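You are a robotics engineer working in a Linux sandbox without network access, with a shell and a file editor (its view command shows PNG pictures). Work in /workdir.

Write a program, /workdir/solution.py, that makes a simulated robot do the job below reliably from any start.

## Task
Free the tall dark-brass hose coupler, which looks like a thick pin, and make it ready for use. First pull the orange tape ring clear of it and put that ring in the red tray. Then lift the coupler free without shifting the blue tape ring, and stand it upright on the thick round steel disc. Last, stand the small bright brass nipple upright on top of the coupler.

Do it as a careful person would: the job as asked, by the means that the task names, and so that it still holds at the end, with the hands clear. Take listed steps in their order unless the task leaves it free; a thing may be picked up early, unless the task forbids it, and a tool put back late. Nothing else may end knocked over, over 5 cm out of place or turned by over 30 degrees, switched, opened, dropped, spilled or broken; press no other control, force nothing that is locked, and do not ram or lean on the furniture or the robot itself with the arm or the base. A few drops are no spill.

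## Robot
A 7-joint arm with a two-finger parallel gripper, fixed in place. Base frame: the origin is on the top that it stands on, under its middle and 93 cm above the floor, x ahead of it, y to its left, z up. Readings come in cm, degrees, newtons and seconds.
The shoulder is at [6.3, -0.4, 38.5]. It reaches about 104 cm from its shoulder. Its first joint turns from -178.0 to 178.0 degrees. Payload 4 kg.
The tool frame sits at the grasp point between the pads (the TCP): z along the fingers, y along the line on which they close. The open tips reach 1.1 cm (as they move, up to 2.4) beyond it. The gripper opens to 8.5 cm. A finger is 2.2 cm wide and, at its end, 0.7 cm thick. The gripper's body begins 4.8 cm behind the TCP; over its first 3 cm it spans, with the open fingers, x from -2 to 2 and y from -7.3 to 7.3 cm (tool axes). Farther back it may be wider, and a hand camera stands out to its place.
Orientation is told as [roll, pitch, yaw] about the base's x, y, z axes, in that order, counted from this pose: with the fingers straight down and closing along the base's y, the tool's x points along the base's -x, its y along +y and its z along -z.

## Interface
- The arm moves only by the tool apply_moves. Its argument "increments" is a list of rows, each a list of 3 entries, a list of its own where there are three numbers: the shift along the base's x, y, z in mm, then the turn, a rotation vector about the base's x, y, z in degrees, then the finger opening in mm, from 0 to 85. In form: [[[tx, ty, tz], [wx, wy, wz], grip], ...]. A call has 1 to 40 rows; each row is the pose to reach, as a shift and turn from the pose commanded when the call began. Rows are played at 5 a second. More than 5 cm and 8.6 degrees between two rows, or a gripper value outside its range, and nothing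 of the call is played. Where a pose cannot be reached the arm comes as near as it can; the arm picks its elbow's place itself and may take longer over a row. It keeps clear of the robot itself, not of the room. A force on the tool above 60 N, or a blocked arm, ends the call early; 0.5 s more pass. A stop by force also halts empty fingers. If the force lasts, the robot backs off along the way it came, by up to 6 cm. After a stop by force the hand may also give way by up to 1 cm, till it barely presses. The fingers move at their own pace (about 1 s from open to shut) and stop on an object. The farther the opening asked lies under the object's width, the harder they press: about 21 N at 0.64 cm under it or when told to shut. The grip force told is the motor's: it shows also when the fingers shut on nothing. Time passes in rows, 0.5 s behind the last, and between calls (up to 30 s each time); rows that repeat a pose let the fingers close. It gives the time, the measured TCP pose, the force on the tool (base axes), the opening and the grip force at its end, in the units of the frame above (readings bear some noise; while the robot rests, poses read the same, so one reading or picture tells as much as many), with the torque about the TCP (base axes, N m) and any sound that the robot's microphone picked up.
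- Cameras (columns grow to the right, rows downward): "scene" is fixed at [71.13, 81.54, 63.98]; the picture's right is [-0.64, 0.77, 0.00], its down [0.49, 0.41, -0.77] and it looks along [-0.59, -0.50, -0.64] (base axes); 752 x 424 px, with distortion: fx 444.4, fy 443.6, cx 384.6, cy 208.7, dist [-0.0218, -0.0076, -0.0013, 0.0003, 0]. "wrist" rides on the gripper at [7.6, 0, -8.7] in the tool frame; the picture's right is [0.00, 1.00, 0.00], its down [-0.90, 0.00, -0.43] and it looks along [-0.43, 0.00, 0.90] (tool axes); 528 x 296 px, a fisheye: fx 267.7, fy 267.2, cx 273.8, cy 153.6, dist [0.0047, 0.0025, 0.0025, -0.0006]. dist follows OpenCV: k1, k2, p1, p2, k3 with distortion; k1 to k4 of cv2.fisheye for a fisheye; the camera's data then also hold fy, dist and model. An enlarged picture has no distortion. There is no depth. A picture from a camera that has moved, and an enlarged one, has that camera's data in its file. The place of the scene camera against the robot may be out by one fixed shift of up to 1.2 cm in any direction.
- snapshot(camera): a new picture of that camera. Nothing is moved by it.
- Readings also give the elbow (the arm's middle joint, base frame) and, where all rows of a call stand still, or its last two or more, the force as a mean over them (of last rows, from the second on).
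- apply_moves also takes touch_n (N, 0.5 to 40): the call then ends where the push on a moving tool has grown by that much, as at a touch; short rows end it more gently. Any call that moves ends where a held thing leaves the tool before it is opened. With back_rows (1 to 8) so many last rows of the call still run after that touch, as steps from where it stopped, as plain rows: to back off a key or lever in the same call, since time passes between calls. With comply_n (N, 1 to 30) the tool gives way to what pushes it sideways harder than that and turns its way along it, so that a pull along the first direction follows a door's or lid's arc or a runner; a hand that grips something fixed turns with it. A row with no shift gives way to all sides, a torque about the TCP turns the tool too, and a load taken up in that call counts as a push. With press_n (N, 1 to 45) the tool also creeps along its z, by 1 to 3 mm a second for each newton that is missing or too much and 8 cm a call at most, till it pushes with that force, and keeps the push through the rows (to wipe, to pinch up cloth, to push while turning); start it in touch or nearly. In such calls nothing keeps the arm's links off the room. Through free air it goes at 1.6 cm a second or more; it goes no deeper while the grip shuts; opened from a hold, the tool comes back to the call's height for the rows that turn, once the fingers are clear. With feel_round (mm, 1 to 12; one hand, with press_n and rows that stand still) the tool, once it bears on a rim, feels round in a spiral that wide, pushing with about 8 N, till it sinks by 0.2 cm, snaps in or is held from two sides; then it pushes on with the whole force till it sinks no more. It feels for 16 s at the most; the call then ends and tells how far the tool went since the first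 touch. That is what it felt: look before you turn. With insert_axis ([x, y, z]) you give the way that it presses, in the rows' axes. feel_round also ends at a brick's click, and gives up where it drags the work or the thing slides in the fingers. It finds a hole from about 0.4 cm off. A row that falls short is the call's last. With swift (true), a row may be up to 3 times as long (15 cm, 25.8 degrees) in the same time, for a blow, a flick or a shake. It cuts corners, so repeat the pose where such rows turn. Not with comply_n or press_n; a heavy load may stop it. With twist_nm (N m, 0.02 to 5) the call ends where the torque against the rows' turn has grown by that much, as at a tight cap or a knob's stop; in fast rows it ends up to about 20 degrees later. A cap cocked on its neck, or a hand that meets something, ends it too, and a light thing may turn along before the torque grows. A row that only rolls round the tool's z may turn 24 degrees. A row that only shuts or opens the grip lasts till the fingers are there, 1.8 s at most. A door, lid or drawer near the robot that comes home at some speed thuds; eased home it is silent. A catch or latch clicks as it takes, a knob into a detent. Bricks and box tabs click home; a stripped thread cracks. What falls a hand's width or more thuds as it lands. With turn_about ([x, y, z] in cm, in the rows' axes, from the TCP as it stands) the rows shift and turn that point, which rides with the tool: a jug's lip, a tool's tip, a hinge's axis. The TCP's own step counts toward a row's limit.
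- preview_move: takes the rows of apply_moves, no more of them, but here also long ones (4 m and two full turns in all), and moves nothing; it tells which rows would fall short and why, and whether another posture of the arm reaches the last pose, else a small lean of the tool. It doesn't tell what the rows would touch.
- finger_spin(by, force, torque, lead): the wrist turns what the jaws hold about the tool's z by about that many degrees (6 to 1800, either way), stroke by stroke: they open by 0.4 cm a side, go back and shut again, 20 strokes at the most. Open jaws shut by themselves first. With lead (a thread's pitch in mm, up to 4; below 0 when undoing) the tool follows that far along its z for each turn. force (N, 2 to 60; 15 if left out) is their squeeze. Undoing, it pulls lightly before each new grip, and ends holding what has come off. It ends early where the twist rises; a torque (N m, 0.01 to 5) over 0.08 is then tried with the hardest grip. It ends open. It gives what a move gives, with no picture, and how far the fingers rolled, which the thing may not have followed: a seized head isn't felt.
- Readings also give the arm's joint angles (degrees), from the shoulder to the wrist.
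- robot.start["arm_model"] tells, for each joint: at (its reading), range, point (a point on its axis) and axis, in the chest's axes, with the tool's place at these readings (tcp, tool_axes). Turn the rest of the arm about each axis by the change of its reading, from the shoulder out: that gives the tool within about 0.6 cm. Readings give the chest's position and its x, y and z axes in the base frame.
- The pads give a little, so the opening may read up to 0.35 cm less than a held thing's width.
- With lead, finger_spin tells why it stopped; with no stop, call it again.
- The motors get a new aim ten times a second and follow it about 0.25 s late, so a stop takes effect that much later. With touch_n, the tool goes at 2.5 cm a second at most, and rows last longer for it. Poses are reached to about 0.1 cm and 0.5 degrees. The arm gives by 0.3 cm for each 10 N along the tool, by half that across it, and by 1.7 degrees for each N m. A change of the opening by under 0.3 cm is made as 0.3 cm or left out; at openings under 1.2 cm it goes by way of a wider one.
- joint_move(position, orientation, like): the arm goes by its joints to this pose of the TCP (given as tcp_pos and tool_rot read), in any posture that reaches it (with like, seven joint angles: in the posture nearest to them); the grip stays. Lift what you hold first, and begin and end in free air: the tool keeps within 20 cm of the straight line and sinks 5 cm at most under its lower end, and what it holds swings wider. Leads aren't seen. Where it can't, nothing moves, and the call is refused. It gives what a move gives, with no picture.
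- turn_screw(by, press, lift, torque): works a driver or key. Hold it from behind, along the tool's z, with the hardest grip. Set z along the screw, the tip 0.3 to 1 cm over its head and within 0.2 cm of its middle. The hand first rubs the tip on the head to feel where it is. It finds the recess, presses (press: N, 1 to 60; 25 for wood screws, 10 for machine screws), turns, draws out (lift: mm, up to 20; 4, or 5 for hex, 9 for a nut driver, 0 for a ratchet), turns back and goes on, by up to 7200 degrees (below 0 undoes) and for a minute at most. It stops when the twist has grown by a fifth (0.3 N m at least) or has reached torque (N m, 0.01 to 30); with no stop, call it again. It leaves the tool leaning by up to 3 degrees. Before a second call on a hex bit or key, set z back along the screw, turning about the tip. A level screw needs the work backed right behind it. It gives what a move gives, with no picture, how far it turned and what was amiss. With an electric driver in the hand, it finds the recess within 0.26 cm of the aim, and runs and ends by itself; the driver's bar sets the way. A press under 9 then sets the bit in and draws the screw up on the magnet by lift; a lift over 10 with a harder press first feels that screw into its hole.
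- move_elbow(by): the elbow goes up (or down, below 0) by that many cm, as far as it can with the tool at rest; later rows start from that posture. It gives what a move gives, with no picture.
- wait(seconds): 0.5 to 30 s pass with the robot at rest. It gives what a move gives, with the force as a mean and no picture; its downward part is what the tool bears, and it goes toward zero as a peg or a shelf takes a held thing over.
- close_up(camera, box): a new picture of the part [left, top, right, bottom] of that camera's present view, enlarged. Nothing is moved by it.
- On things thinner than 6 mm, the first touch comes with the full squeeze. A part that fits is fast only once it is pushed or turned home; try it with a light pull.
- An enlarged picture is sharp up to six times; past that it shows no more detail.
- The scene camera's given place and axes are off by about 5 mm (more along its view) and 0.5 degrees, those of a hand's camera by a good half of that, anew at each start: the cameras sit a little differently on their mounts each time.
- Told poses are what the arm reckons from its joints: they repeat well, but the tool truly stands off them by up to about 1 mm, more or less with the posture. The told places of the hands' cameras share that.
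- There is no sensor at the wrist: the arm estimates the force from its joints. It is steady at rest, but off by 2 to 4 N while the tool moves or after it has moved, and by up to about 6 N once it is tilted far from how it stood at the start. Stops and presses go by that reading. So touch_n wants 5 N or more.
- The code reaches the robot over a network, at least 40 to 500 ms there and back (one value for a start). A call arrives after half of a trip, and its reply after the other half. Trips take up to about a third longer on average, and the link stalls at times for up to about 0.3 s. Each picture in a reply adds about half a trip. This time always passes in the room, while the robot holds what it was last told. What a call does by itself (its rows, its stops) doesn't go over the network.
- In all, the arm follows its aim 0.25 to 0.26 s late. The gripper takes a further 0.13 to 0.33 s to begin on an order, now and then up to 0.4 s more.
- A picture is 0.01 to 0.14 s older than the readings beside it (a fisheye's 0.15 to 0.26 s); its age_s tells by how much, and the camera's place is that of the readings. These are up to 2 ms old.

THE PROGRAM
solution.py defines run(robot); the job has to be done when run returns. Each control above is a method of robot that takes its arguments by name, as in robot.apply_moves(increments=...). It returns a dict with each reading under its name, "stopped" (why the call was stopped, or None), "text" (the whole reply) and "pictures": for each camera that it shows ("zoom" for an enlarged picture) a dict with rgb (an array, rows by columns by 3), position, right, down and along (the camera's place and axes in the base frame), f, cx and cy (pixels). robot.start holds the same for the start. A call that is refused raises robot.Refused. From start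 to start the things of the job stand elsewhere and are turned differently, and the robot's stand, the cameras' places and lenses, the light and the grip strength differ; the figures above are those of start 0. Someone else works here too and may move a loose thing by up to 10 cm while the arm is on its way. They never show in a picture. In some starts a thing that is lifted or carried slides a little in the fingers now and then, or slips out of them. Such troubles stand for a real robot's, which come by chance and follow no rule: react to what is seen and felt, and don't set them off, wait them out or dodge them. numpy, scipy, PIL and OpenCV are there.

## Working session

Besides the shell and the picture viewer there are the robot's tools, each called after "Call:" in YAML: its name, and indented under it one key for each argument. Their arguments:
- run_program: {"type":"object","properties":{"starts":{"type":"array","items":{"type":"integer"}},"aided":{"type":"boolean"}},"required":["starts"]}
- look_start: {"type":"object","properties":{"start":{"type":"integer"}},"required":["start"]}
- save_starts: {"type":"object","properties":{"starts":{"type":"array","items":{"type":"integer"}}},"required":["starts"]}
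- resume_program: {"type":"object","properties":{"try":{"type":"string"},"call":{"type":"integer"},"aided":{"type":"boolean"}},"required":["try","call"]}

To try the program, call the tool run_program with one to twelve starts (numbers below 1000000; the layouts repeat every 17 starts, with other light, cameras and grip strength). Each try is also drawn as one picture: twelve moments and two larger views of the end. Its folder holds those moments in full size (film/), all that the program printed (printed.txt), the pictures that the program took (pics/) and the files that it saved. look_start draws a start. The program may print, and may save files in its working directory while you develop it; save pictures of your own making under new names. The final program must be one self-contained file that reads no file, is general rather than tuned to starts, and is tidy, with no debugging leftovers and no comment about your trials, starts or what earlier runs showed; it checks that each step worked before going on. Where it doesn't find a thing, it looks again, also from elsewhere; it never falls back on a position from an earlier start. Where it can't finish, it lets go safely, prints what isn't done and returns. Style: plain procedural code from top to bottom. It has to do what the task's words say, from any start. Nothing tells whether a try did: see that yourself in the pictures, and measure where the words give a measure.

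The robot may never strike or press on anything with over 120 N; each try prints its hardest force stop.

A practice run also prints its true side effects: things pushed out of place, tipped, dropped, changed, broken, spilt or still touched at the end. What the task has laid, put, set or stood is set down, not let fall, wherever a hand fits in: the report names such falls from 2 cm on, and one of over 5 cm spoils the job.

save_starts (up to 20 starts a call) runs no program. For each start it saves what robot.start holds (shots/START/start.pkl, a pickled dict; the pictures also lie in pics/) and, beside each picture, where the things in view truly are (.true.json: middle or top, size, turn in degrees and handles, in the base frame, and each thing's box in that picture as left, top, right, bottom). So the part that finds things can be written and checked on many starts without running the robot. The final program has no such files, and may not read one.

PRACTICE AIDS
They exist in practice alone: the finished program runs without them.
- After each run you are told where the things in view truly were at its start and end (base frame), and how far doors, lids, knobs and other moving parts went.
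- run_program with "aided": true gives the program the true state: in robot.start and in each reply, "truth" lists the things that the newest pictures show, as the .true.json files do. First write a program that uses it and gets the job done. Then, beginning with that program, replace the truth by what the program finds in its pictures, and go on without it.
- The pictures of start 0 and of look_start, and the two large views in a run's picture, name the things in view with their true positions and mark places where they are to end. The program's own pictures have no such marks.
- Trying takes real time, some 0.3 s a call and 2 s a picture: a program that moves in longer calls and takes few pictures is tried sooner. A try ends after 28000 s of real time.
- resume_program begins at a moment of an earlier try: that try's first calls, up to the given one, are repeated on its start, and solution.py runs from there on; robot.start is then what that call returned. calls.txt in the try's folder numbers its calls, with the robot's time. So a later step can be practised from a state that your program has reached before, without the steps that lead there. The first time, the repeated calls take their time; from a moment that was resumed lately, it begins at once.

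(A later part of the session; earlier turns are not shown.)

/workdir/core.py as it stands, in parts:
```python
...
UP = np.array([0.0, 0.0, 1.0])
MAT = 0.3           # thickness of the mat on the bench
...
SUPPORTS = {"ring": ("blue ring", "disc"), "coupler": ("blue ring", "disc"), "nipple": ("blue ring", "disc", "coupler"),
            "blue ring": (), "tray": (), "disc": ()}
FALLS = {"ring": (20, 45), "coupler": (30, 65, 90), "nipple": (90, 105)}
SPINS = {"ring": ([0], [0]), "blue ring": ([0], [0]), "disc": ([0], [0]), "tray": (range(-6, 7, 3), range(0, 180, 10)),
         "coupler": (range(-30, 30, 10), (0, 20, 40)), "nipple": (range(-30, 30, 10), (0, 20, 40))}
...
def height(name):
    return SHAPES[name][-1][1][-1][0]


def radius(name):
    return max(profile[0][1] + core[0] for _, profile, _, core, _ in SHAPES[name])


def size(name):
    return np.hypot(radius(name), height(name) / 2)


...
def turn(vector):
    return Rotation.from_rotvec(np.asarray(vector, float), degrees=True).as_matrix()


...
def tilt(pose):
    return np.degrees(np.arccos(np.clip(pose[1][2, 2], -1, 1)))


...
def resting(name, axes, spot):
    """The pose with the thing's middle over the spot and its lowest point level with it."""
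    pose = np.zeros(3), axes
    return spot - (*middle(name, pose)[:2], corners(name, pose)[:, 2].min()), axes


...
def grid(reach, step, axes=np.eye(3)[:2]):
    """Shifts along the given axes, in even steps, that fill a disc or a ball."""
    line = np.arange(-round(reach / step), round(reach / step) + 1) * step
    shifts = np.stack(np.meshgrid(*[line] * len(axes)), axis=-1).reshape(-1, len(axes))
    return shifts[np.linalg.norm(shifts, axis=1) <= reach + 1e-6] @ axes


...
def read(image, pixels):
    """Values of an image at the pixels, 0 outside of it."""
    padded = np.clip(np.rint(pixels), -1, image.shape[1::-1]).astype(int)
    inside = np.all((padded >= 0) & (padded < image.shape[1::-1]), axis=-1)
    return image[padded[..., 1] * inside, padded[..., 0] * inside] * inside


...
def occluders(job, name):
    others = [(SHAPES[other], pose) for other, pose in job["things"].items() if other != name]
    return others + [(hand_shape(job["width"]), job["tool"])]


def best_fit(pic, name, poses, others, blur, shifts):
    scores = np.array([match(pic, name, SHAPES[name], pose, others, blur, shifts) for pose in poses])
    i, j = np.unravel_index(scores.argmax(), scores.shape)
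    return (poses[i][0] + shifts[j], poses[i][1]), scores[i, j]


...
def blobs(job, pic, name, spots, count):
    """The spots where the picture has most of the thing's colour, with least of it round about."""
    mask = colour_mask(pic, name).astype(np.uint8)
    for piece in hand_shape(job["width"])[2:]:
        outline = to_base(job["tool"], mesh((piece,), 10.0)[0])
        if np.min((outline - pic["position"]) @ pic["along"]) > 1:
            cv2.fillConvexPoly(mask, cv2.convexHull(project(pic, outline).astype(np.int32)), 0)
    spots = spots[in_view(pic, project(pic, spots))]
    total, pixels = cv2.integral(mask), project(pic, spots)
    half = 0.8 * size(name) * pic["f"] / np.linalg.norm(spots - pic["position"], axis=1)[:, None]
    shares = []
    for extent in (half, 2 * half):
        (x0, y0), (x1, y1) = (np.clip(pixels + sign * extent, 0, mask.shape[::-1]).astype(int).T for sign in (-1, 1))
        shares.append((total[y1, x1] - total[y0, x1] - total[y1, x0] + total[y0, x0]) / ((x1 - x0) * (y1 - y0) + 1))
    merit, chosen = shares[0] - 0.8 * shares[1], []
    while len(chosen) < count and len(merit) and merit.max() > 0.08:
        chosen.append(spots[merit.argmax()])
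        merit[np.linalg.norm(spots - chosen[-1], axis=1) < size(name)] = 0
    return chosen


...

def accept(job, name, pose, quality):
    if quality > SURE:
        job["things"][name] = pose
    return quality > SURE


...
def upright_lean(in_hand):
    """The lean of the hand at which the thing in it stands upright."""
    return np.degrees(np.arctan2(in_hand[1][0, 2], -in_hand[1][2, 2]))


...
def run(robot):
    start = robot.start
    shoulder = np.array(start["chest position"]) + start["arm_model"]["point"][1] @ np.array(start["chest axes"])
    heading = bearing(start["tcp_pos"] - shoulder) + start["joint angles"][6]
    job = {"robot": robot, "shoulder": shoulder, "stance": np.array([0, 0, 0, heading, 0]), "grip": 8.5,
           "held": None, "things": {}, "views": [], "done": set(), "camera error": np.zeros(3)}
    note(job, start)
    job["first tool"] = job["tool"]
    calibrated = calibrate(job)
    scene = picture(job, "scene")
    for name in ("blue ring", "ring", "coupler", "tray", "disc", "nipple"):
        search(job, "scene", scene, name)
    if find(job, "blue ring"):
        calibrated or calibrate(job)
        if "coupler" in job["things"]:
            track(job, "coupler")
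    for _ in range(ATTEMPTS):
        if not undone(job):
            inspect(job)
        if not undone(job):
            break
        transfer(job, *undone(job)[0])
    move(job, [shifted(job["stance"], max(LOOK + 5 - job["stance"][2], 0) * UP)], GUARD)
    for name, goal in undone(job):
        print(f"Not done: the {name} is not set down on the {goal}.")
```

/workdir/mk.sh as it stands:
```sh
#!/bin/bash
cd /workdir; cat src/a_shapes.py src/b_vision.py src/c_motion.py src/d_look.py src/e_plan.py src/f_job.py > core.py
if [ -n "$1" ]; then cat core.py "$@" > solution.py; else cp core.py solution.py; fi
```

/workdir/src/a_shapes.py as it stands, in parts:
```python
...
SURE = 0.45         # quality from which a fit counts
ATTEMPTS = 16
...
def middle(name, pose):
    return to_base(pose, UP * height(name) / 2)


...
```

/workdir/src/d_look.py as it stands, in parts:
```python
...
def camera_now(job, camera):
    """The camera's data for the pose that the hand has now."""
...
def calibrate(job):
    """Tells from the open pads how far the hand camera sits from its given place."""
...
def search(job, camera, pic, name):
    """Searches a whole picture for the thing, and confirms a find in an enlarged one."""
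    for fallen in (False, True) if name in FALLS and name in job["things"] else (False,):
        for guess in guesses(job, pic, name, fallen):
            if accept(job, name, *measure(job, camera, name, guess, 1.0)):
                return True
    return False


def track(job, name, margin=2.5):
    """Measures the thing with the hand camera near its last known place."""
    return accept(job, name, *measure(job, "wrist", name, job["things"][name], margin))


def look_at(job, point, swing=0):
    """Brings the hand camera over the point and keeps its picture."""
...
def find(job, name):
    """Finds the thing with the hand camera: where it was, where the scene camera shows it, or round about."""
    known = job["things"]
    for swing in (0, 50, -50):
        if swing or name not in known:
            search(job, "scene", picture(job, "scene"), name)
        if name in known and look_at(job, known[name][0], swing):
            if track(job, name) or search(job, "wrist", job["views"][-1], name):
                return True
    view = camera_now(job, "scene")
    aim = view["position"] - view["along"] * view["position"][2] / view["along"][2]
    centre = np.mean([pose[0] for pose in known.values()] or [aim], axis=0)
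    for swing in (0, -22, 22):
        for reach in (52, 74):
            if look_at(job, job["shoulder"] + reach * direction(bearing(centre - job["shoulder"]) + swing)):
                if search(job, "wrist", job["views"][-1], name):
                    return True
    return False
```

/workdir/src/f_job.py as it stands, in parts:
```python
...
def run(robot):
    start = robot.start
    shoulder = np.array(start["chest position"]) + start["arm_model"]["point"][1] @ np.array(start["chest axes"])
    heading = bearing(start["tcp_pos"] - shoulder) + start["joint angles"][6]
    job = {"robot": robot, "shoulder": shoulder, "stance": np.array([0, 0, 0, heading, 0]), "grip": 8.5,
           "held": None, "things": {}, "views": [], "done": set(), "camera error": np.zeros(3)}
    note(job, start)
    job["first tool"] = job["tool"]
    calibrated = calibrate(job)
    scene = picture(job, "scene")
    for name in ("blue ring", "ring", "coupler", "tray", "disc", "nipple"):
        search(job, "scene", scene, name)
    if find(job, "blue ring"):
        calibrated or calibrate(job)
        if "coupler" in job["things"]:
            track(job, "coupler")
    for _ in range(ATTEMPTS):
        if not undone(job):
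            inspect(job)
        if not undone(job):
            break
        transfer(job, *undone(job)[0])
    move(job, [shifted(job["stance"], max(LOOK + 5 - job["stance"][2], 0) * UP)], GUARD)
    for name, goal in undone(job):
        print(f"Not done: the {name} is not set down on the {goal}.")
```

View /workdir/m1.png

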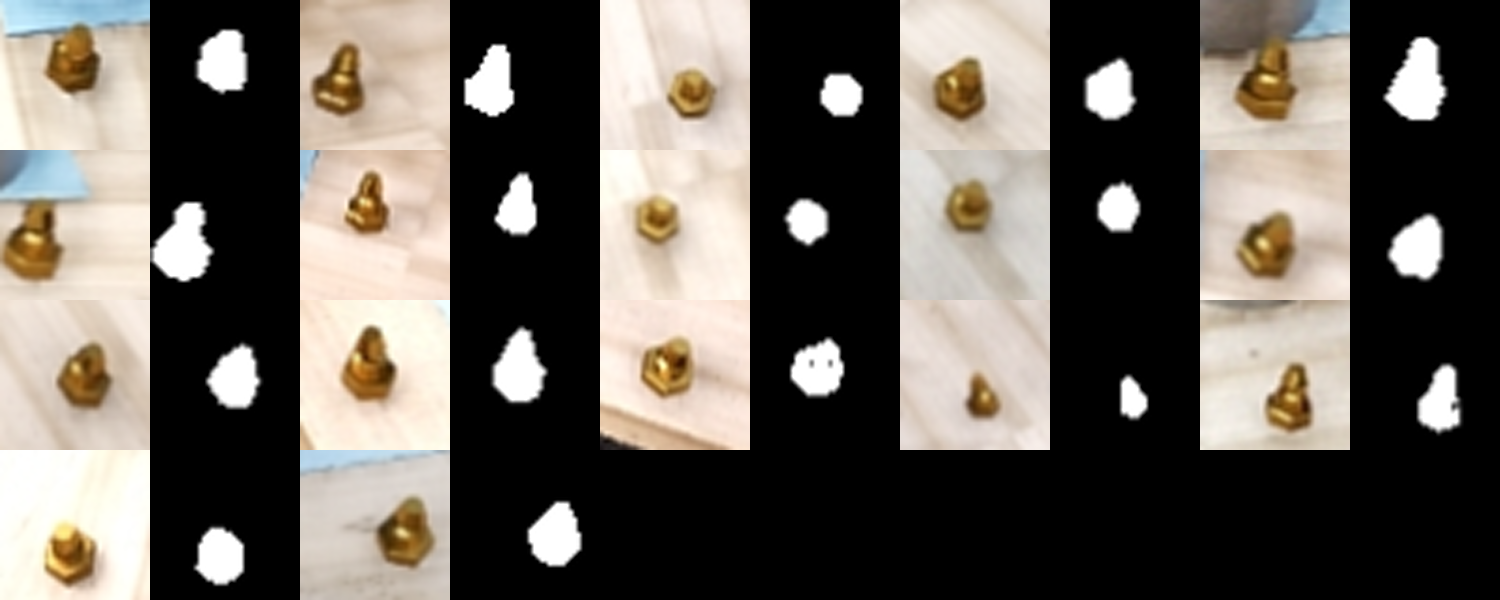

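View /workdir/m.png

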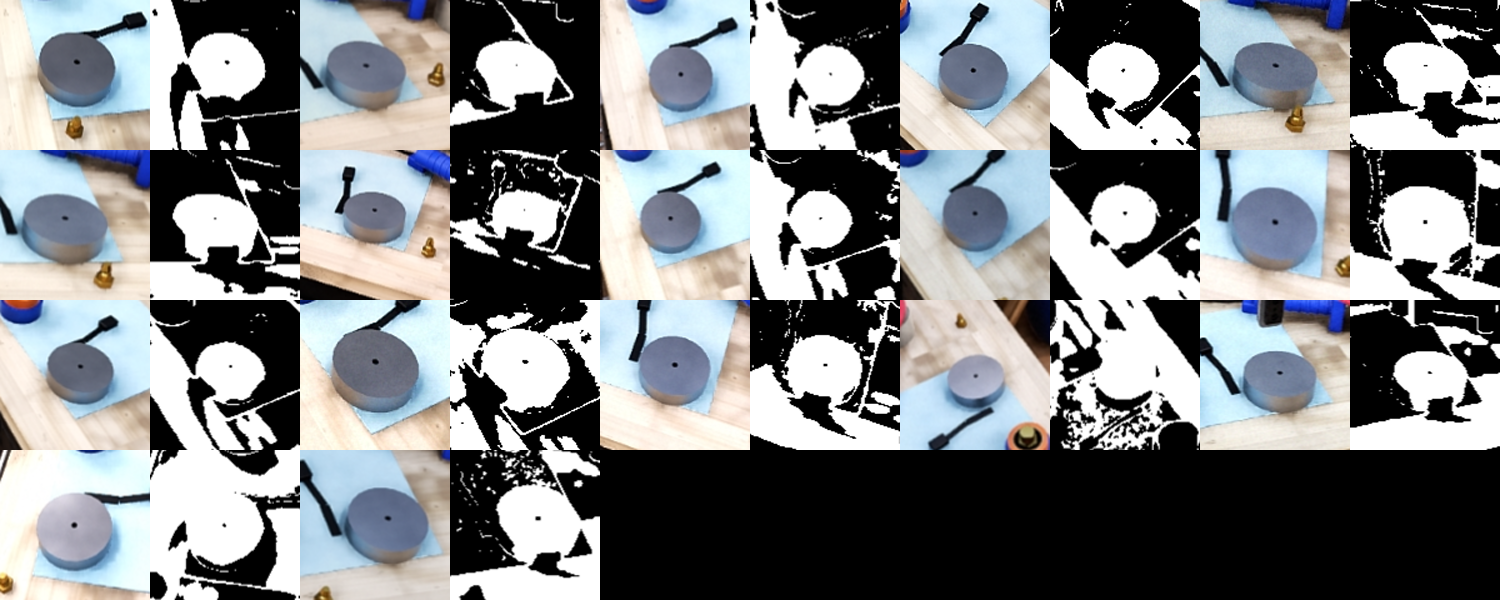

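```bash
cd /workdir && python3 - <<'E'
s=open('src/d_look.py').read()
a=s.index("    shares = []");b=s.index("def accept")
s=s[:a]+'''    sums = []
    for extent in (half, 2 * half):
        (x0, y0), (x1, y1) = (np.clip(pixels + sign * extent, 0, mask.shape[::-1]).astype(int).T for sign in (-1, 1))
        sums.append((total[y1, x1] - total[y0, x1] - total[y1, x0] + total[y0, x0]) / (2 * half[:, 0]) ** 2)
    merit, chosen = sums[0] / (1 + 2 * (sums[1] - sums[0])), []
    while len(chosen) < count and len(merit) and merit.max() > 0.07:
        chosen.append((spots[merit.argmax()], merit.max()))
        merit[np.linalg.norm(spots - chosen[-1][0], axis=1) < 1.2 * size(name)] = 0
    return chosen


def guesses(job, pic, name, fallen):
    """Likely poses of the thing in a whole picture, the best first: upright, or in the ways it can fall."""
    known, step, lift = job["things"], size(name) / 9, UP * (radius(name) if fallen else height(name) / 2)
    feet = [known[name][0]] if name in known else [pose[0] for pose in known.values()]
    centre, reach = (np.mean(feet, axis=0), 35 if name in known else 55) if feet else (job["shoulder"], 110)
    areas = [(np.array([*centre[:2], MAT / 2]), reach, 5 if fallen else 25)]
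    areas += [(known[other][0] + UP * height(other), radius(other) + 2, 2) for other in SUPPORTS[name]
              if other in known and tilt(known[other]) < 10]
    if fallen:
        rests = [turn(UP * yaw) @ turn([slant, 0, 0]) for slant in FALLS[name] for yaw in range(0, 360, 20)]
    else:
        rests = [turn(UP * spin) for spin in SPINS[name][1]]
    others, found = occluders(job, name)[:-1], []
    for origin, reach, count in areas:
        for spot, merit in blobs(job, pic, name, origin + lift + grid(reach, 3 * step), count):
            poses = [resting(name, axes, spot - lift) for axes in rests]
            pose, score = best_fit(pic, name, poses, others, 0.8 * step, grid(0.8 * size(name), step))
            if score > 0.2:
                found.append((score + merit / 2, pose))
    return [pose for _, pose in sorted(found, key=lambda item: -item[0])[:3]]


'''+s[b:]
open('src/d_look.py','w').write(s)
s=open('t6.py').read()
s=s.replace('''("blue ring", "ring", "coupler", "tray", "disc", "nipple")''','''("blue ring", "tray", "disc", "nipple")''')
open('t6.py','w').write(s)
E
cat src/[a-f]_*.py > core.py; python3 t6.py
```

```text
 0 blue #0 1.5 0.56/0.17 | tray #0 1.4 0.68/0.47 | disc #0 0.9 0.72/0.33 | nipp #0 0.8 0.39/0.28 |  2.2
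 1 blue #0 1.5 0.52/0.37 | tray #0 1.3 0.62/0.43 | disc #0 1.5 0.61/0.43 | nipp #0 1.6 0.35/0.31 |  2.9
 2 blue #0 1.2 0.59/0.33 | tray #0 1.2 0.69/0.49 | disc #0 1.2 0.73/0.33 | nipp #0 1.2 0.55/0.28 |  2.4
 3 blue #0 0.5 0.57/0.19 | tray #0 0.6 0.66/0.40 | disc #0 0.4 0.72/0.31 | nipp #0 1.0 0.44/0.23 |  2.9
 4 blue #0 1.3 0.47/0.37 | tray #0 1.1 0.55/0.53 | disc #0 0.5 0.56/0.32 | nipp #0 0.3 0.37/0.34 |  2.5
 5 blue #0 1.8 0.51/0.35 | tray #0 1.8 0.59/0.47 | disc #0 1.5 0.58/0.31 | nipp #0 2.4 0.36/0.19 |  2.4
 6 blue #0 3.0 0.51/0.49 | tray #0 2.1 0.63/0.45 | disc #0 2.1 0.64/0.31 | nipp #0 1.1 0.33/0.22 |  2.6
 7 blue #0 1.0 0.62/0.13 | tray #0 1.0 0.69/0.42 | disc #0 0.8 0.75/0.29 | nipp #0 0.9 0.58/0.37 |  1.8
 8 blue #0 1.3 0.62/0.57 | tray #0 1.9 0.64/0.38 | disc #0 0.8 0.71/0.31 | nipp #0 0.8 0.54/0.42 |  2.2
 9 blue #0 1.0 0.42/0.35 | tray #0 0.6 0.65/0.38 | disc #0 0.6 0.66/0.29 | nipp #0 1.1 0.40/0.35 |  2.2
10 blue #0 1.0 0.55/0.15 | tray #0 0.8 0.68/0.48 | disc #0 1.1 0.72/0.36 | nipp #0 0.4 0.42/0.24 |  2.4
11 blue #0 0.8 0.53/0.45 | tray #0 1.4 0.64/0.43 | disc #0 1.1 0.70/0.36 | nipp #0 0.5 0.37/0.20 |  2.2
12 blue #0 1.0 0.58/0.57 | tray #0 0.8 0.63/0.41 | disc #0 1.1 0.67/0.33 | nipp #0 0.4 0.43/0.23 |  2.4
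13 blue #0 0.9 0.55/0.25 | tray #0 0.8 0.72/0.55 | disc #0 1.6 0.63/0.48 | nipp #0 2.4 0.37/0.33 |  2.3
14 blue #1 0.7 0.50/0.50 | tray #0 1.0 0.58/0.36 | disc #0 1.4 0.61/0.35 | nipp #0 2.6 0.34/0.34 |  2.8
15 blue #0 0.3 0.54/0.20 | tray #0 0.9 0.66/0.41 | disc #0 1.0 0.69/0.32 | nipp #0 1.2 0.48/0.27 |  1.9
16 blue #0 1.5 0.58/0.24 | tray #0 1.7 0.69/0.41 | disc #0 1.7 0.65/0.41 | nipp #0 1.3 0.46/0.41 |  2.8
```

```bash
cd /workdir && python3 - <<'E'
s=open('src/d_look.py').read()
s=s.replace('''    areas = [(np.array([*centre[:2], MAT / 2]), reach, 5 if fallen else 25)]
''','''    level = MAT + height("blue ring") if name == "ring" and "blue ring" not in known else MAT / 2
    areas = [(np.array([*centre[:2], level]), reach, 5 if fallen else 25)]
''')
s=s.replace("if name in FALLS and name in job[\"things\"] else","if name in FALLS else")
s=s.replace('''    view = camera_now(job, "scene")
''','''    known.pop(name, None)
    if search(job, "scene", picture(job, "scene"), name) and look_at(job, known[name][0]) and track(job, name):
        return True
    view = camera_now(job, "scene")
''')
open('src/d_look.py','w').write(s)
s=open('src/f_job.py').read()
a=s.index("    calibrated = calibrate(job)");b=s.index("    for _ in range(ATTEMPTS)")
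s=s[:a]+'''    calibrated = calibrate(job)
    scene = picture(job, "scene")
    for name in ("tray", "ring", "disc", "nipple"):
        search(job, "scene", scene, name)
    if find(job, "ring"):
        if not calibrated:
            calibrate(job)
        foot, axes = job["things"]["ring"]
        for name in ("coupler", "blue ring"):
            job["things"][name] = foot - height("blue ring") * UP, axes
            track(job, name, 1.2)
'''+s[b:]
open('src/f_job.py','w').write(s)
E
cat > harness.py <<'E'


# ================================================================ development harness
import pickle as _pk, time as _tm, traceback as _tb
_N={'ring':'orange insul','blue ring':'blue insul','tray':'red sorting','disc':'flange','coupler':'hose coupler','nipple':'nipple'}
_H=dict(t=0,truth={},rec=[],pic=None,job=None,n=0,log=open('log.txt','w'))
def _log(*a):
    print(f"[{_H['n']:3d} {_H['t']:6.1f}]",*a,file=_H['log'],flush=True)
def _r(v,n=2): return np.round(np.asarray(v,float),n).tolist()
class _Robot:
    def __init__(s,r): s.r=r; s.start=r.start; s.Refused=r.Refused; s._see(r.start)
    def _see(s,o):
        _H['t']=o.get('t',_H['t'])
        if o.get('pictures'):
            _H['truth']={n:t for t in o.get('truth',[]) for n,k in _N.items() if k in t['name']}
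    def __getattr__(s,k):
        def f(**kw):
            o=getattr(s.r,k)(**kw);_H['n']+=1;s._see(o)
            if k=='preview_move' and 'short by' in o['text']: _log('   preview',o['text'][:200])
            if k=='apply_moves':
                if o['stopped'] or 'out of reach' in o['text'] or 'sound' in o['text'] or 'hear' in o['text']:
                    _log('   STOP',o['stopped'],o['tcp_pos'],o['grip_width'],o['ft_force'],[l for l in o['text'].split('\n') if 'reach' in l or 'sound' in l or 'hear' in l])
                _H['last']=o
            return o
        return f
def _err(name,pose):
    t=_H['truth'].get(name)
    if not t: return ''
    return f"err {_r(middle(name,pose)-t['centre'])} true {t['centre']} tilt {t['tilt']}"
def _keep(kind,job,name,guess,pose,q,**kw):
    pic=_H['pic']
    if pic is None: return
    p={k:v for k,v in pic.items() if k not in('cache','rgb')};p['png']=cv2.imencode('.png',pic['rgb'])[1]
    _H['rec'].append(dict(kind=kind,n=_H['n'],name=name,guess=guess,pose=pose,q=q,pic=p,things=dict(job['things']),tool=job['tool'],width=job['width'],truth=dict(_H['truth']),held=job['held'],**kw))
_picture=picture
def picture(job,camera,centre=None,reach=None):
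    _H['pic']=_picture(job,camera,centre,reach)
    if centre is None: _log('snapshot',camera);_keep('view',job,None,None,None,0,camera=camera,shoulder=job['shoulder'])
    return _H['pic']
_measure=measure
def measure(job,camera,name,pose,margin):
    t0=_tm.process_time();p,q=_measure(job,camera,name,pose,margin)
    _log('measure',camera,name,f'q={q:.2f}','OK ' if q>SURE else 'NO ',_r(p[0]),f'tilt {tilt(p):.0f}',_err(name,p),f'({_tm.process_time()-t0:.1f}s)')
    _keep('measure',job,name,pose,p,q,margin=margin,camera=camera);return p,q
_accept=accept
def accept(job,name,pose,q):
    if job['held'] and job['held'][0]==name:
        _log('in hand',name,f'q={q:.2f}','shift',_r((middle(name,pose)-middle(name,job['things'][name]))@job['tool'][1]),f'tilt {tilt(pose):.1f}',_err(name,pose))
        _keep('hold',job,name,job['things'][name],pose,q)
    return _accept(job,name,pose,q)
def _wrap(fn,show):
    f=globals()[fn]
    def g(job,*a,**k):
        t0=_tm.process_time();_H['job']=job;r=f(job,*a,**k);_log(fn,show(job,a,r),f'({_tm.process_time()-t0:.1f}s)');return r
    globals()[fn]=g
_wrap('calibrate',lambda j,a,r:(r,_r(j['camera error'])))
_wrap('travel',lambda j,a,r:(bool(r),_r(j['stance'],1),'j',_r(_H['last']['joint angles'],0)))
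_wrap('set_grip',lambda j,a,r:(a[0],j['width'],_H['last']['finger_force'],_r(j['stance'],2)))
_wrap('plan_pick',lambda j,a,r:(a[0],a[2],r and {k:(_r(v,1) if k!='in hand' else round(upright_lean(v))) for k,v in r.items() if k in('stance','depth','width','beside','in hand')}))
_wrap('pick',lambda j,a,r:(a[0],r))
_wrap('lower',lambda j,a,r:(bool(r),'dz',_r(j['stance'][2]-a[0][2])))
_wrap('place',lambda j,a,r:(a[1],r))
_wrap('put_aside',lambda j,a,r:'')
_wrap('find',lambda j,a,r:(a[0],r))
_wrap('transfer',lambda j,a,r:(a,'done',sorted(j['done']),'='*30))
_run=run
def run(robot):
    try: _run(_Robot(robot))
    except Exception: _log(_tb.format_exc());print(_tb.format_exc()[-600:])
    _pk.dump(_H['rec'],open('rec.pkl','wb'))
E
./mk.sh harness.py; python3 -c "import ast;ast.parse(open('solution.py').read())"; df -h /workdir | tail -1
```

```text
/dev/vda        252G  1.6G   80G   2% /
```

Call:
run_program:
  starts: [0,5]
  aided: true

```text
start 0: the program ran to its end; ended at 194 s after 136 calls; force stops 0; side effects: none; picture: runs/007_start0/film.png
truly, at the start (base frame, cm): nineteen millimetre orange insulating tape middle [16.3, 51.6, 4.2], turned -45.0 degrees; red sorting tray middle [-0.7, 51.6, 2.1], turned -45.0 degrees; hose coupler middle [16.3, 51.6, 3.8], turned -45.0 degrees; steel flange middle [27.9, 64.7, 1.7], turned -45.0 degrees; hose nipple middle [35.0, 69.1, 1.5], turned -99.0 degrees; thirty millimetre blue insulating tape middle [16.3, 51.6, 1.8], turned -45.0 degrees
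truly, at the end (base frame, cm): nineteen millimetre orange insulating tape middle [-0.7, 51.7, 1.7], turned -46.0 degrees; red sorting tray middle [-0.7, 51.6, 2.1], turned -45.0 degrees; hose coupler middle [28.0, 64.7, 6.6], turned -42.0 degrees; steel flange middle [27.9, 64.7, 1.7], turned -45.0 degrees; hose nipple middle [28.0, 64.9, 11.6], turned -95.0 degrees; thirty millimetre blue insulating tape middle [16.3, 51.6, 1.8], turned -45.0 degrees; repair mat middle [12.7, 60.1, 0.2], turned -43.0 degrees; battery pack middle [-11.7, 29.3, 4.6], turned 45.0 degrees; strap buckle middle [18.5, 64.1, 1.0], turned -35.0 degrees; battery holder middle [-11.7, 29.3, 1.0], turned 45.0 degrees; black cable middle [-0.3, 76.2, 0.5]; first bench drawer middle [7.4, 52.7, -14.0], slid to 0.0 (shut 0.0, open 39.7); spot lamp switch middle [-34.2, 54.0, 37.8], turned to 50.0 degrees (shut 0.0, open 50.0); battery charger middle [-32.5, 39.6, 3.0], turned 45.0 degrees
truly, parts that move: first bench drawer slides from 0 (shut) to 397 (open) mm: 0 at the start, 0 to 0 on the way, 0 at the end; second bench drawer slides from 0 (shut) to 397 (open) mm: 0 at the start, 0 to 0 on the way, 0 at the end; spot lamp switch turns from 0 (shut) to 50 (open) degrees: 50 at the start, 50 to 50 on the way, 50 at the end; moisture meter switch turns from 0 (shut) to 50 (open) degrees: -0 at the start, -0 to -0 on the way, -0 at the end; third bench drawer slides from 0 (shut) to 397 (open) mm: 0 at the start, 0 to 0 on the way, 0 at the end

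start 5: the program ran to its end; ended at 183 s after 115 calls; force stops 0; side effects: none; picture: runs/007_start5/film.png
truly, at the start (base frame, cm): nineteen millimetre orange insulating tape middle [19.8, 55.2, 4.2], turned -45.0 degrees; red sorting tray middle [2.8, 55.2, 2.1], turned -45.0 degrees; hose coupler middle [19.8, 55.2, 3.8], turned -45.0 degrees; steel flange middle [31.4, 68.2, 1.7], turned -45.0 degrees; hose nipple middle [39.2, 64.9, 1.5], turned -16.0 degrees; thirty millimetre blue insulating tape middle [19.8, 55.2, 1.8], turned -45.0 degrees; battery pack middle [-8.1, 32.9, 4.6], turned 45.0 degrees; repair mat middle [16.2, 63.6, 0.2], turned -43.0 degrees; battery holder middle [-8.1, 32.9, 1.0], turned 45.0 degrees
truly, at the end (base frame, cm): nineteen millimetre orange insulating tape middle [2.7, 55.2, 1.7], turned -37.0 degrees; red sorting tray middle [2.8, 55.2, 2.1], turned -45.0 degrees; hose coupler middle [31.4, 68.3, 6.6], turned -53.0 degrees; steel flange middle [31.4, 68.2, 1.7], turned -45.0 degrees; hose nipple middle [31.3, 68.4, 11.6], turned -21.0 degrees; thirty millimetre blue insulating tape middle [19.8, 55.2, 1.8], turned -45.0 degrees; battery pack middle [-8.1, 32.9, 4.6], turned 45.0 degrees; battery holder middle [-8.1, 32.9, 1.0], turned 45.0 degrees; repair mat middle [16.2, 63.6, 0.2], turned -43.0 degrees; strap buckle middle [22.1, 67.6, 1.0], turned -35.0 degrees; black cable middle [3.2, 79.8, 0.5]; battery charger middle [-29.0, 43.1, 3.0], turned 45.0 degrees; blue screwdriver middle [7.5, 46.9, -14.0], turned 143.0 degrees; first bench drawer middle [10.9, 56.3, -14.0], slid to 0.0 (shut 0.0, open 39.7); moisture meter middle [-21.7, 23.1, 1.2], turned 135.0 degrees; orange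 screwdriver middle [18.5, 61.6, -14.0], turned 139.0 degrees
truly, parts that move: first bench drawer slides from 0 (shut) to 397 (open) mm: 0 at the start, 0 to 0 on the way, 0 at the end; second bench drawer slides from 0 (shut) to 397 (open) mm: 0 at the start, 0 to 0 on the way, 0 at the end; moisture meter switch turns from 0 (shut) to 50 (open) degrees: -0 at the start, -0 to -0 on the way, -0 at the end
```

```bash
cd /workdir && cut -c1-190 runs/007_start0/log.txt; echo; grep -v "travel\|snapshot\|set_grip" runs/007_start5/log.txt | cut -c1-170
```

```text
[  1    1.4] set_grip (8.5, 8.51, 0.1, [42.97, 31.84, 28.47, 180.0, -0.0]) (0.0s)
[  2    1.4] calibrate (np.True_, [-0.1, 0.12, 0.14]) (0.6s)
[  3    1.4] snapshot scene
[  4    1.4] measure scene tray q=0.94 OK  [-2.04, 51.16, 0.15] tilt 0 err [-1.34, -0.44, -0.2] true [-0.7, 51.6, 2.1] tilt 0 (0.1s)
[  5    1.4] measure scene ring q=0.81 OK  [15.13, 51.18, 3.3] tilt 0 err [-1.17, -0.42, 0.05] true [16.3, 51.6, 4.2] tilt 0 (0.1s)
[  6    1.4] measure scene disc q=0.85 OK  [26.88, 64.26, 0.15] tilt 0 err [-1.02, -0.44, -0.15] true [27.9, 64.7, 1.7] tilt 0 (0.1s)
[  7    1.4] measure scene nipple q=0.75 OK  [34.18, 68.7, 0.15] tilt 0 err [-0.82, -0.4, 0.15] true [35.0, 69.1, 1.5] tilt 0 (0.2s)
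[  8    1.4] snapshot scene
[  9    1.4] measure scene ring q=0.81 OK  [15.13, 51.17, 3.3] tilt 0 err [-1.17, -0.43, 0.05] true [16.3, 51.6, 4.2] tilt 0 (0.1s)
[ 11    9.4] travel (True, [19.1, 46.6, 20.0, 130.2, 25.3], 'j', [48.0, 36.0, -17.0, 109.0, -28.0, 30.0, 93.0]) (0.1s)
[ 13   10.6] snapshot wrist
[ 14   10.6] measure wrist ring q=0.93 OK  [16.29, 51.65, 3.39] tilt 0 err [-0.01, 0.05, 0.14] true [16.3, 51.6, 4.2] tilt 0 (0.1s)
[ 14   10.6] find ('ring', True) (0.6s)
[ 15   10.6] measure wrist coupler q=0.87 OK  [16.29, 51.65, 0.23] tilt 0 err [-0.01, 0.05, -0.07] true [16.3, 51.6, 3.8] tilt 0 (0.2s)
[ 16   10.6] measure wrist blue ring q=0.11 NO  [15.72, 50.55, 0.3] tilt 0 err [-0.58, -1.05, 0.0] true [16.3, 51.6, 1.8] tilt 0 (0.1s)
[ 17   10.6] snapshot scene
[ 18   10.6] measure scene tray q=0.93 OK  [-2.03, 51.16, 0.15] tilt 0 err [-1.33, -0.44, -0.2] true [-0.7, 51.6, 2.1] tilt 0 (0.2s)
[ 20   15.8] travel (True, [3.2, 48.1, 20.0, 148.9, 25.3], 'j', [64.0, 36.0, -20.0, 109.0, -25.0, 29.0, 90.0]) (0.1s)
[ 22   16.9] snapshot wrist
[ 23   16.9] measure wrist tray q=0.92 OK  [-0.71, 51.68, 0.28] tilt 0 err [-0.01, 0.08, -0.07] true [-0.7, 51.6, 2.1] tilt 0 (0.2s)
[ 23   16.9] find ('tray', True) (1.7s)
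[ 25   21.0] travel (True, [15.3, 45.8, 20.0, 79.4, 24.9], 'j', [82.0, 27.0, 6.0, 126.0, -49.0, 4.0, 50.0]) (0.1s)
[ 27   22.0] snapshot wrist
[ 28   22.0] measure wrist ring q=0.90 OK  [16.29, 51.6, 3.41] tilt 0 err [-0.01, -0.0, 0.16] true [16.3, 51.6, 4.2] tilt 0 (0.1s)
[ 28   22.0] find ('ring', True) (0.3s)
[ 29   22.0] plan_pick ('ring', True, {'width': 6.4, 'beside': 0.0, 'depth': 1.0, 'stance': [16.3, 51.6, 5.7, 79.1, 0.0], 'in hand': 0}) (14.9s)
[ 30   38.6] set_grip (8.5, 8.51, 0.1, [15.28, 45.77, 19.96, 79.37, 24.9]) (0.0s)
[ 32   41.3] travel (True, [16.2, 51.7, 10.7, 78.9, -0.3], 'j', [96.0, 53.0, 30.0, 90.0, -34.0, 47.0, 26.0]) (0.1s)
[ 34   42.4] measure wrist ring q=0.91 OK  [16.29, 51.56, 3.31] tilt 0 err [-0.01, -0.04, 0.06] true [16.3, 51.6, 4.2] tilt 0 (0.1s)
[ 36   47.5] set_grip (5.2, 6.27, 20.2, [16.36, 51.54, 5.63, 79.4, 0.4]) (0.0s)
[ 36   47.5] pick ('ring', True) (0.2s)
[ 37   58.7] travel (True, [-1.5, 48.2, 7.0, 77.4, 0.2], 'j', [110.0, 52.0, 17.0, 99.0, -24.0, 33.0, -1.0]) (0.2s)
[ 39   59.7] measure wrist tray q=0.86 OK  [-0.69, 51.58, 0.31] tilt 0 err [0.01, -0.02, -0.04] true [-0.7, 51.6, 2.1] tilt 0 (0.2s)
[ 40   59.7] in hand ring q=0.92 shift [0.07, 0.02, -0.08] tilt 0.5 err [0.06, 0.0, 0.06] true [-1.5, 48.3, 5.7] tilt 0
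[ 43   66.8]    STOP stopped in row 9: the force on the tool changed by as much as was asked; the commanded pose now lies on the row's line, as far along as the tool got [-0.72, 51.64, 3.02]
[ 43   66.8] lower (True, 'dz', 0.12) (0.0s)
[ 44   68.7] set_grip (8.5, 8.48, 0.0, [-0.69, 51.56, 3.03, 77.9, 0.6]) (0.0s)
[ 46   72.5] place ('tray', True) (0.9s)
[ 47   72.5] measure wrist ring q=0.94 OK  [-0.64, 51.65, 0.76] tilt 0 err [0.06, -0.05, 0.01] true [-0.7, 51.7, 1.7] tilt 0 (0.1s)
[ 47   72.5] transfer (('ring', 'tray'), 'done', ['ring'], '==============================') (18.1s)
[ 49   77.9] travel (True, [25.1, 58.5, 20.0, 72.4, 25.0], 'j', [78.0, 40.0, 10.0, 97.0, -22.0, 20.0, 20.0]) (0.1s)
[ 51   79.0] snapshot wrist
[ 52   79.0] measure wrist disc q=0.96 OK  [28.01, 64.66, 0.3] tilt 0 err [0.11, -0.04, 0.0] true [27.9, 64.7, 1.7] tilt 0 (0.1s)
[ 52   79.0] find ('disc', True) (0.3s)
[ 54   82.2] travel (True, [15.2, 45.8, 19.9, 79.4, 25.3], 'j', [79.0, 27.0, 1.0, 126.0, -21.0, 2.0, 22.0]) (0.1s)
[ 56   83.3] snapshot wrist
[ 57   83.3] measure wrist coupler q=0.75 OK  [16.32, 51.6, 0.21] tilt 0 err [0.02, 0.0, -0.09] true [16.3, 51.6, 3.8] tilt 0 (0.4s)
[ 57   83.3] find ('coupler', True) (0.5s)
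[ 58   83.3] plan_pick ('coupler', True, {'width': 2.4, 'beside': 0.0, 'depth': 1.0, 'stance': [15.8, 51.0, 8.0, 49.1, 35.0], 'in hand': 35}) (0.3s)
[ 59   86.5] set_grip (4.6, 4.61, 0.0, [15.19, 45.76, 19.9, 79.41, 25.3]) (0.0s)
[ 61   89.4] travel (True, [13.9, 48.8, 12.1, 49.1, 35.1], 'j', [104.0, 45.0, 12.0, 125.0, -53.0, -22.0, 6.0]) (0.1s)
[ 63   90.4] measure wrist coupler q=0.57 OK  [16.28, 51.61, 0.21] tilt 0 err [-0.02, 0.01, -0.09] true [16.3, 51.6, 3.8] tilt 0 (0.3s)
[ 65   95.8] set_grip (1.2, 2.4, 21.0, [15.77, 50.88, 7.97, 49.1, 35.1]) (0.0s)
[ 65   95.8] pick ('coupler', True) (0.4s)
[ 66  104.3] travel (True, [25.3, 61.2, 12.4, 51.5, 34.7], 'j', [95.0, 52.0, 23.0, 100.0, -49.0, -0.0, 16.0]) (0.3s)
[ 68  105.4] measure wrist disc q=0.94 OK  [27.97, 64.67, 0.27] tilt 0 err [0.07, -0.03, -0.03] true [27.9, 64.7, 1.7] tilt 0 (0.1s)
[ 69  105.4] in hand coupler q=0.82 shift [-0.02, 0.02, -0.05] tilt 0.8 err [-0.01, -0.06, -0.04] true [25.8, 61.9, 8.2] tilt 1
[ 72  111.7]    STOP stopped in row 10: the force on the tool changed by as much as was asked; the commanded pose now lies on the row's line, as far along as the tool got [27.41, 64.09, 10.7
[ 72  111.7] lower (True, 'dz', -0.09) (0.0s)
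[ 73  114.0] set_grip (4.6, 4.61, 0.1, [27.47, 64.03, 10.72, 51.53, 35.4]) (0.0s)
[ 75  117.8] place ('disc', True) (0.9s)
[ 76  117.8] measure wrist coupler q=0.40 NO  [28.31, 65.14, 3.83] tilt 7 err [0.05, 0.12, 0.7] true [28.0, 64.7, 6.6] tilt 0 (0.5s)
[ 78  120.9] travel (True, [26.0, 59.2, 20.0, 71.3, 25.2], 'j', [83.0, 41.0, 19.0, 96.0, -35.0, 22.0, 30.0]) (0.0s)
[ 80  122.0] snapshot wrist
[ 81  122.0] measure wrist coupler q=0.57 OK  [28.03, 64.76, 2.96] tilt 0 err [0.03, 0.04, -0.14] true [28.0, 64.7, 6.6] tilt 0 (0.6s)
[ 81  122.0] find ('coupler', True) (0.7s)
[ 81  122.0] transfer (('coupler', 'disc'), 'done', ['coupler', 'ring'], '==============================') (3.5s)
[ 83  124.7] travel (True, [26.1, 59.1, 20.0, 71.3, 25.0], 'j', [84.0, 41.0, 20.0, 96.0, -34.0, 23.0, 29.0]) (0.0s)
[ 85  125.7] snapshot wrist
[ 86  125.7] measure wrist coupler q=0.57 OK  [28.02, 64.75, 2.97] tilt 0 err [0.02, 0.04, -0.13] true [28.0, 64.7, 6.6] tilt 0 (0.4s)
[ 86  125.7] find ('coupler', True) (0.4s)
[ 88  128.6] travel (True, [31.9, 63.1, 20.0, 68.2, 25.0], 'j', [81.0, 48.0, 24.0, 83.0, -35.0, 31.0, 27.0]) (0.0s)
[ 90  129.7] snapshot wrist
[ 91  129.7] measure wrist nipple q=0.81 OK  [35.08, 69.08, -0.12] tilt 0 err [0.08, -0.02, -0.12] true [35.0, 69.1, 1.5] tilt 0 (0.8s)
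[ 91  129.7] find ('nipple', True) (0.9s)
[ 92  129.7] plan_pick ('nipple', True, {'width': 1.4, 'beside': 0.0, 'depth': 1.0, 'stance': [34.9, 68.7, 3.5, 67.5, 15.0], 'in hand': 15}) (1.0s)
[ 93  133.4] set_grip (3.4, 3.39, 0.0, [31.91, 63.11, 20.0, 68.2, 25.0]) (0.0s)
[ 95  138.0] travel (True, [34.5, 67.6, 8.3, 67.5, 14.9], 'j', [77.0, 68.0, 25.0, 56.0, -32.0, 46.0, 18.0]) (0.0s)
[ 97  139.1] measure wrist nipple q=0.76 OK  [35.05, 69.01, -0.04] tilt 0 err [0.05, -0.09, -0.04] true [35.0, 69.1, 1.5] tilt 0 (0.4s)
[ 99  144.5] set_grip (0.19999999999999996, 1.41, 20.7, [34.89, 68.66, 3.62, 67.53, 15.0]) (0.0s)
[ 99  144.5] pick ('nipple', True) (0.5s)
[100  153.3] travel (True, [26.8, 61.1, 15.2, 71.5, 14.8], 'j', [84.0, 52.0, 25.0, 80.0, -32.0, 39.0, 23.0]) (0.2s)
[102  154.4] measure wrist coupler q=0.83 OK  [28.0, 64.72, 2.97] tilt 0 err [-0.0, 0.01, -0.13] true [28.0, 64.7, 6.6] tilt 0 (0.3s)
[103  154.4] in hand nipple q=0.63 shift [0.04, 0.02, -0.14] tilt 0.7 err [0.05, -0.05, 0.1] true [26.9, 61.5, 13.0] tilt 0
[106  160.7]    STOP stopped in row 9: the force on the tool changed by as much as was asked; the commanded pose now lies on the row's line, as far along as the tool got [27.92, 64.44, 13.71
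[106  160.7] lower (True, 'dz', 0.22) (0.0s)
[107  162.7] set_grip (3.4, 3.36, 0.1, [27.91, 64.44, 13.71, 71.98, 15.5]) (0.0s)
[109  166.5] place ('coupler', True) (1.0s)
[110  166.5] measure wrist nipple q=0.73 OK  [28.05, 64.82, 10.08] tilt 0 err [0.05, -0.08, -0.02] true [28.0, 64.9, 11.6] tilt 0 (0.3s)
[110  166.5] transfer (('nipple', 'coupler'), 'done', ['coupler', 'nipple', 'ring'], '==============================') (4.2s)
[112  169.0] travel (True, [26.1, 59.1, 20.0, 71.6, 25.1], 'j', [83.0, 41.0, 19.0, 96.0, -33.0, 22.0, 29.0]) (0.0s)
[114  170.1] snapshot wrist
[115  170.1] measure wrist coupler q=0.83 OK  [28.04, 64.78, 2.93] tilt 0 err [0.03, 0.06, -0.17] true [28.0, 64.7, 6.6] tilt 0 (0.3s)
[116  170.1] measure wrist nipple q=0.79 OK  [28.07, 64.87, 10.06] tilt 0 err [0.08, -0.03, -0.04] true [28.0, 64.9, 11.6] tilt 0 (0.7s)
[117  170.1] measure wrist disc q=0.97 OK  [28.0, 64.71, 0.29] tilt 0 err [0.1, 0.01, -0.01] true [27.9, 64.7, 1.7] tilt 0 (0.1s)
[118  170.1] snapshot scene
[119  170.1] measure scene ring q=0.42 NO  [-2.54, 51.02, 0.15] tilt 0 err [-1.84, -0.68, -0.6] true [-0.7, 51.7, 1.7] tilt 0 (0.2s)
[120  170.1] measure scene ring q=0.15 NO  [-7.9, 51.77, 0.15] tilt 0 err [-7.2, 0.07, -0.6] true [-0.7, 51.7, 1.7] tilt 0 (0.2s)
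[121  170.1] measure scene ring q=0.41 NO  [-2.53, 51.02, 0.15] tilt 0 err [-1.83, -0.68, -0.6] true [-0.7, 51.7, 1.7] tilt 0 (0.1s)
[122  170.1] measure scene ring q=0.57 OK  [11.83, 25.51, 2.46] tilt 37 err [12.13, -26.59, 1.52] true [-0.7, 51.7, 1.7] tilt 0 (0.4s)
[124  180.5] travel (True, [26.2, 7.2, 20.0, 127.9, 55.0], 'j', [-59.0, 68.0, -62.0, 118.0, 16.0, 62.0, 113.0]) (0.2s)
[126  181.6] snapshot wrist
[127  181.6] measure wrist ring q=0.00 NO  [10.9, 21.96, 2.72] tilt 51 err [10.96, -30.11, 1.62] true [-0.7, 51.7, 1.7] tilt 0 (0.5s)
[128  181.6] measure wrist ring q=0.90 OK  [-0.54, 51.7, 0.83] tilt 0 err [0.16, -0.0, 0.08] true [-0.7, 51.7, 1.7] tilt 0 (0.1s)
[128  181.6] find ('ring', True) (4.1s)
[129  181.6] snapshot scene
[130  181.6] measure scene tray q=0.93 OK  [-2.04, 51.18, 0.15] tilt 0 err [-1.34, -0.42, -0.2] true [-0.7, 51.6, 2.1] tilt 0 (0.2s)
[132  189.6] travel (True, [3.1, 48.1, 20.0, 149.3, 25.0], 'j', [50.0, 42.0, -43.0, 108.0, 9.0, 27.0, 60.0]) (0.2s)
[134  190.6] snapshot wrist
[135  190.6] measure wrist tray q=0.88 OK  [-0.69, 51.69, 0.3] tilt 0 err [0.01, 0.09, -0.05] true [-0.7, 51.6, 2.1] tilt 0 (0.2s)
[135  190.6] find ('tray', True) (2.3s)

[  2    1.4] calibrate (np.True_, [0.25, -0.32, -0.0]) (0.5s)
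[  4    1.4] measure scene tray q=0.91 OK  [1.85, 54.21, 0.15] tilt 0 err [-0.95, -0.99, -0.2] true [2.8, 55.2, 2.1] tilt 0 (0.2s)
[  5    1.4] measure scene ring q=0.78 OK  [19.03, 54.01, 3.3] tilt 0 err [-0.77, -1.19, 0.05] true [19.8, 55.2, 4.2] tilt 0 (0.2s)
[  6    1.4] measure scene disc q=0.79 OK  [30.7, 67.03, 0.15] tilt 0 err [-0.7, -1.17, -0.15] true [31.4, 68.2, 1.7] tilt 0 (0.1s)
[  7    1.4] measure scene nipple q=0.67 OK  [38.57, 63.27, 0.15] tilt 0 err [-0.63, -1.63, 0.15] true [39.2, 64.9, 1.5] tilt 0 (0.2s)
[ 12   12.4] measure wrist ring q=0.93 OK  [19.85, 55.19, 3.24] tilt 0 err [0.05, -0.01, -0.01] true [19.8, 55.2, 4.2] tilt 0 (0.1s)
[ 12   12.4] find ('ring', True) (0.3s)
[ 13   12.4] measure wrist coupler q=0.65 OK  [19.87, 55.19, 0.08] tilt 0 err [0.07, -0.01, -0.22] true [19.8, 55.2, 3.8] tilt 0 (0.2s)
[ 14   12.4] measure wrist blue ring q=0.92 OK  [19.85, 55.2, 0.14] tilt 0 err [0.05, -0.0, -0.16] true [19.8, 55.2, 1.8] tilt 0 (0.1s)
[ 19   19.3] measure wrist tray q=0.95 OK  [2.85, 55.19, 0.21] tilt 0 err [0.05, -0.01, -0.14] true [2.8, 55.2, 2.1] tilt 0 (0.2s)
[ 19   19.3] find ('tray', True) (0.3s)
[ 24   24.0] measure wrist ring q=0.91 OK  [19.85, 55.17, 3.25] tilt 0 err [0.05, -0.03, 0.0] true [19.8, 55.2, 4.2] tilt 0 (0.1s)
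[ 24   24.0] find ('ring', True) (0.2s)
[ 25   24.0] plan_pick ('ring', True, {'width': 6.4, 'beside': 0.0, 'depth': 1.0, 'stance': [19.9, 55.2, 5.5, 76.4, 0.0], 'in hand': 0}) (15.0s)
[ 30   45.0] measure wrist ring q=0.91 OK  [19.9, 55.04, 3.22] tilt 0 err [0.1, -0.16, -0.03] true [19.8, 55.2, 4.2] tilt 0 (0.1s)
[ 32   50.5] pick ('ring', True) (0.2s)
[ 35   62.7] measure wrist tray q=0.87 OK  [2.93, 55.07, 0.21] tilt 0 err [0.13, -0.13, -0.14] true [2.8, 55.2, 2.1] tilt 0 (0.2s)
[ 36   62.7] in hand ring q=0.88 shift [0.0, 0.14, -0.08] tilt 0.2 err [0.14, -0.09, -0.06] true [2.5, 51.8, 5.8] tilt 0
[ 39   70.0]    STOP stopped in row 8: the force on the tool changed by as much as was asked; the commanded pose now lies on the row's line, as far along as the tool got 
[ 39   70.0] lower (True, 'dz', 0.11) (0.0s)
[ 42   75.9] place ('tray', True) (0.8s)
[ 43   75.9] measure wrist ring q=0.94 OK  [2.84, 55.1, 0.64] tilt 0 err [0.14, -0.1, -0.11] true [2.7, 55.2, 1.7] tilt 0 (0.1s)
[ 43   75.9] transfer (('ring', 'tray'), 'done', ['ring'], '==============================') (16.7s)
[ 48   82.5] measure wrist disc q=0.94 OK  [31.54, 68.25, 0.15] tilt 0 err [0.14, 0.05, -0.15] true [31.4, 68.2, 1.7] tilt 0 (0.1s)
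[ 48   82.5] find ('disc', True) (0.2s)
[ 53   87.1] measure wrist coupler q=0.78 OK  [19.87, 55.19, -0.01] tilt 0 err [0.07, -0.01, -0.31] true [19.8, 55.2, 3.8] tilt 0 (0.4s)
[ 53   87.1] find ('coupler', True) (0.5s)
[ 54   87.1] plan_pick ('coupler', True, {'width': 2.4, 'beside': 0.0, 'depth': 1.0, 'stance': [19.7, 54.4, 7.8, 76.4, 35.0], 'in hand': 35}) (0.2s)
[ 59   94.2] measure wrist coupler q=0.77 OK  [19.9, 55.16, 0.09] tilt 0 err [0.1, -0.04, -0.21] true [19.8, 55.2, 3.8] tilt 0 (0.3s)
[ 61   99.6] pick ('coupler', True) (0.4s)
[ 64  109.2] measure wrist disc q=0.84 OK  [31.55, 68.25, 0.2] tilt 0 err [0.15, 0.05, -0.1] true [31.4, 68.2, 1.7] tilt 0 (0.1s)
[ 65  109.2] in hand coupler q=0.75 shift [-0.01, 0.08, -0.06] tilt 1.0 err [0.13, -0.04, -0.14] true [30.3, 65.0, 8.1] tilt 1
[ 68  115.8]    STOP stopped in row 10: the force on the tool changed by as much as was asked; the commanded pose now lies on the row's line, as far along as the tool got
[ 68  115.8] lower (True, 'dz', -0.09) (0.0s)
[ 71  121.7] place ('disc', True) (0.8s)
[ 72  121.7] measure wrist coupler q=0.79 OK  [31.45, 68.34, 2.86] tilt 1 err [0.09, 0.01, -0.24] true [31.4, 68.3, 6.6] tilt 0 (0.2s)
[ 72  121.7] transfer (('coupler', 'disc'), 'done', ['coupler', 'ring'], '==============================') (2.4s)
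[ 77  125.3] measure wrist coupler q=0.73 OK  [31.43, 68.35, 2.88] tilt 1 err [0.07, 0.02, -0.22] true [31.4, 68.3, 6.6] tilt 0 (0.4s)
[ 77  125.3] find ('coupler', True) (0.5s)
[ 82  129.6] measure wrist nipple q=0.82 OK  [39.31, 64.86, -0.25] tilt 0 err [0.11, -0.04, -0.25] true [39.2, 64.9, 1.5] tilt 0 (0.8s)
[ 82  129.6] find ('nipple', True) (0.9s)
[ 83  129.6] plan_pick ('nipple', True, {'width': 1.4, 'beside': 0.0, 'depth': 1.0, 'stance': [39.8, 64.2, 3.4, 123.2, 35.0], 'in hand': 35}) (1.2s)
[ 88  140.5] measure wrist nipple q=0.78 OK  [39.33, 64.88, -0.23] tilt 0 err [0.13, -0.02, -0.23] true [39.2, 64.9, 1.5] tilt 0 (0.4s)
[ 90  146.2] pick ('nipple', True) (0.5s)
[ 93  154.4] measure wrist coupler q=0.91 OK  [31.44, 68.4, 2.94] tilt 1 err [0.08, 0.07, -0.16] true [31.4, 68.3, 6.6] tilt 0 (0.4s)
[ 94  154.4] in hand nipple q=0.59 shift [0.16, 0.11, -0.0] tilt 1.1 err [0.15, -0.01, -0.11] true [33.0, 65.5, 12.9] tilt 1
[ 97  160.8]    STOP stopped in row 8: the force on the tool changed by as much as was asked; the commanded pose now lies on the row's line, as far along as the tool got 
[ 97  160.8] lower (True, 'dz', 0.04) (0.0s)
[100  166.5] place ('coupler', True) (1.0s)
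[101  166.5] measure wrist nipple q=0.79 OK  [31.44, 68.44, 9.96] tilt 1 err [0.15, 0.04, -0.14] true [31.3, 68.4, 11.6] tilt 0 (0.3s)
[101  166.5] transfer (('nipple', 'coupler'), 'done', ['coupler', 'nipple', 'ring'], '==============================') (4.4s)
[106  171.5] measure wrist coupler q=0.65 OK  [31.51, 68.37, 2.93] tilt 1 err [0.14, 0.05, -0.18] true [31.4, 68.3, 6.6] tilt 0 (0.3s)
[107  171.5] measure wrist nipple q=0.79 OK  [31.44, 68.36, 9.93] tilt 1 err [0.16, -0.03, -0.17] true [31.3, 68.4, 11.6] tilt 0 (0.8s)
[108  171.5] measure wrist disc q=0.96 OK  [31.53, 68.25, 0.2] tilt 0 err [0.13, 0.05, -0.1] true [31.4, 68.2, 1.7] tilt 0 (0.2s)
[113  178.4] measure wrist ring q=0.98 OK  [2.79, 55.21, 0.71] tilt 0 err [0.09, 0.01, -0.04] true [2.7, 55.2, 1.7] tilt 0 (0.2s)
[114  178.4] measure wrist tray q=0.93 OK  [2.86, 55.2, 0.21] tilt 0 err [0.06, -0.0, -0.14] true [2.8, 55.2, 2.1] tilt 0 (0.2s)
```

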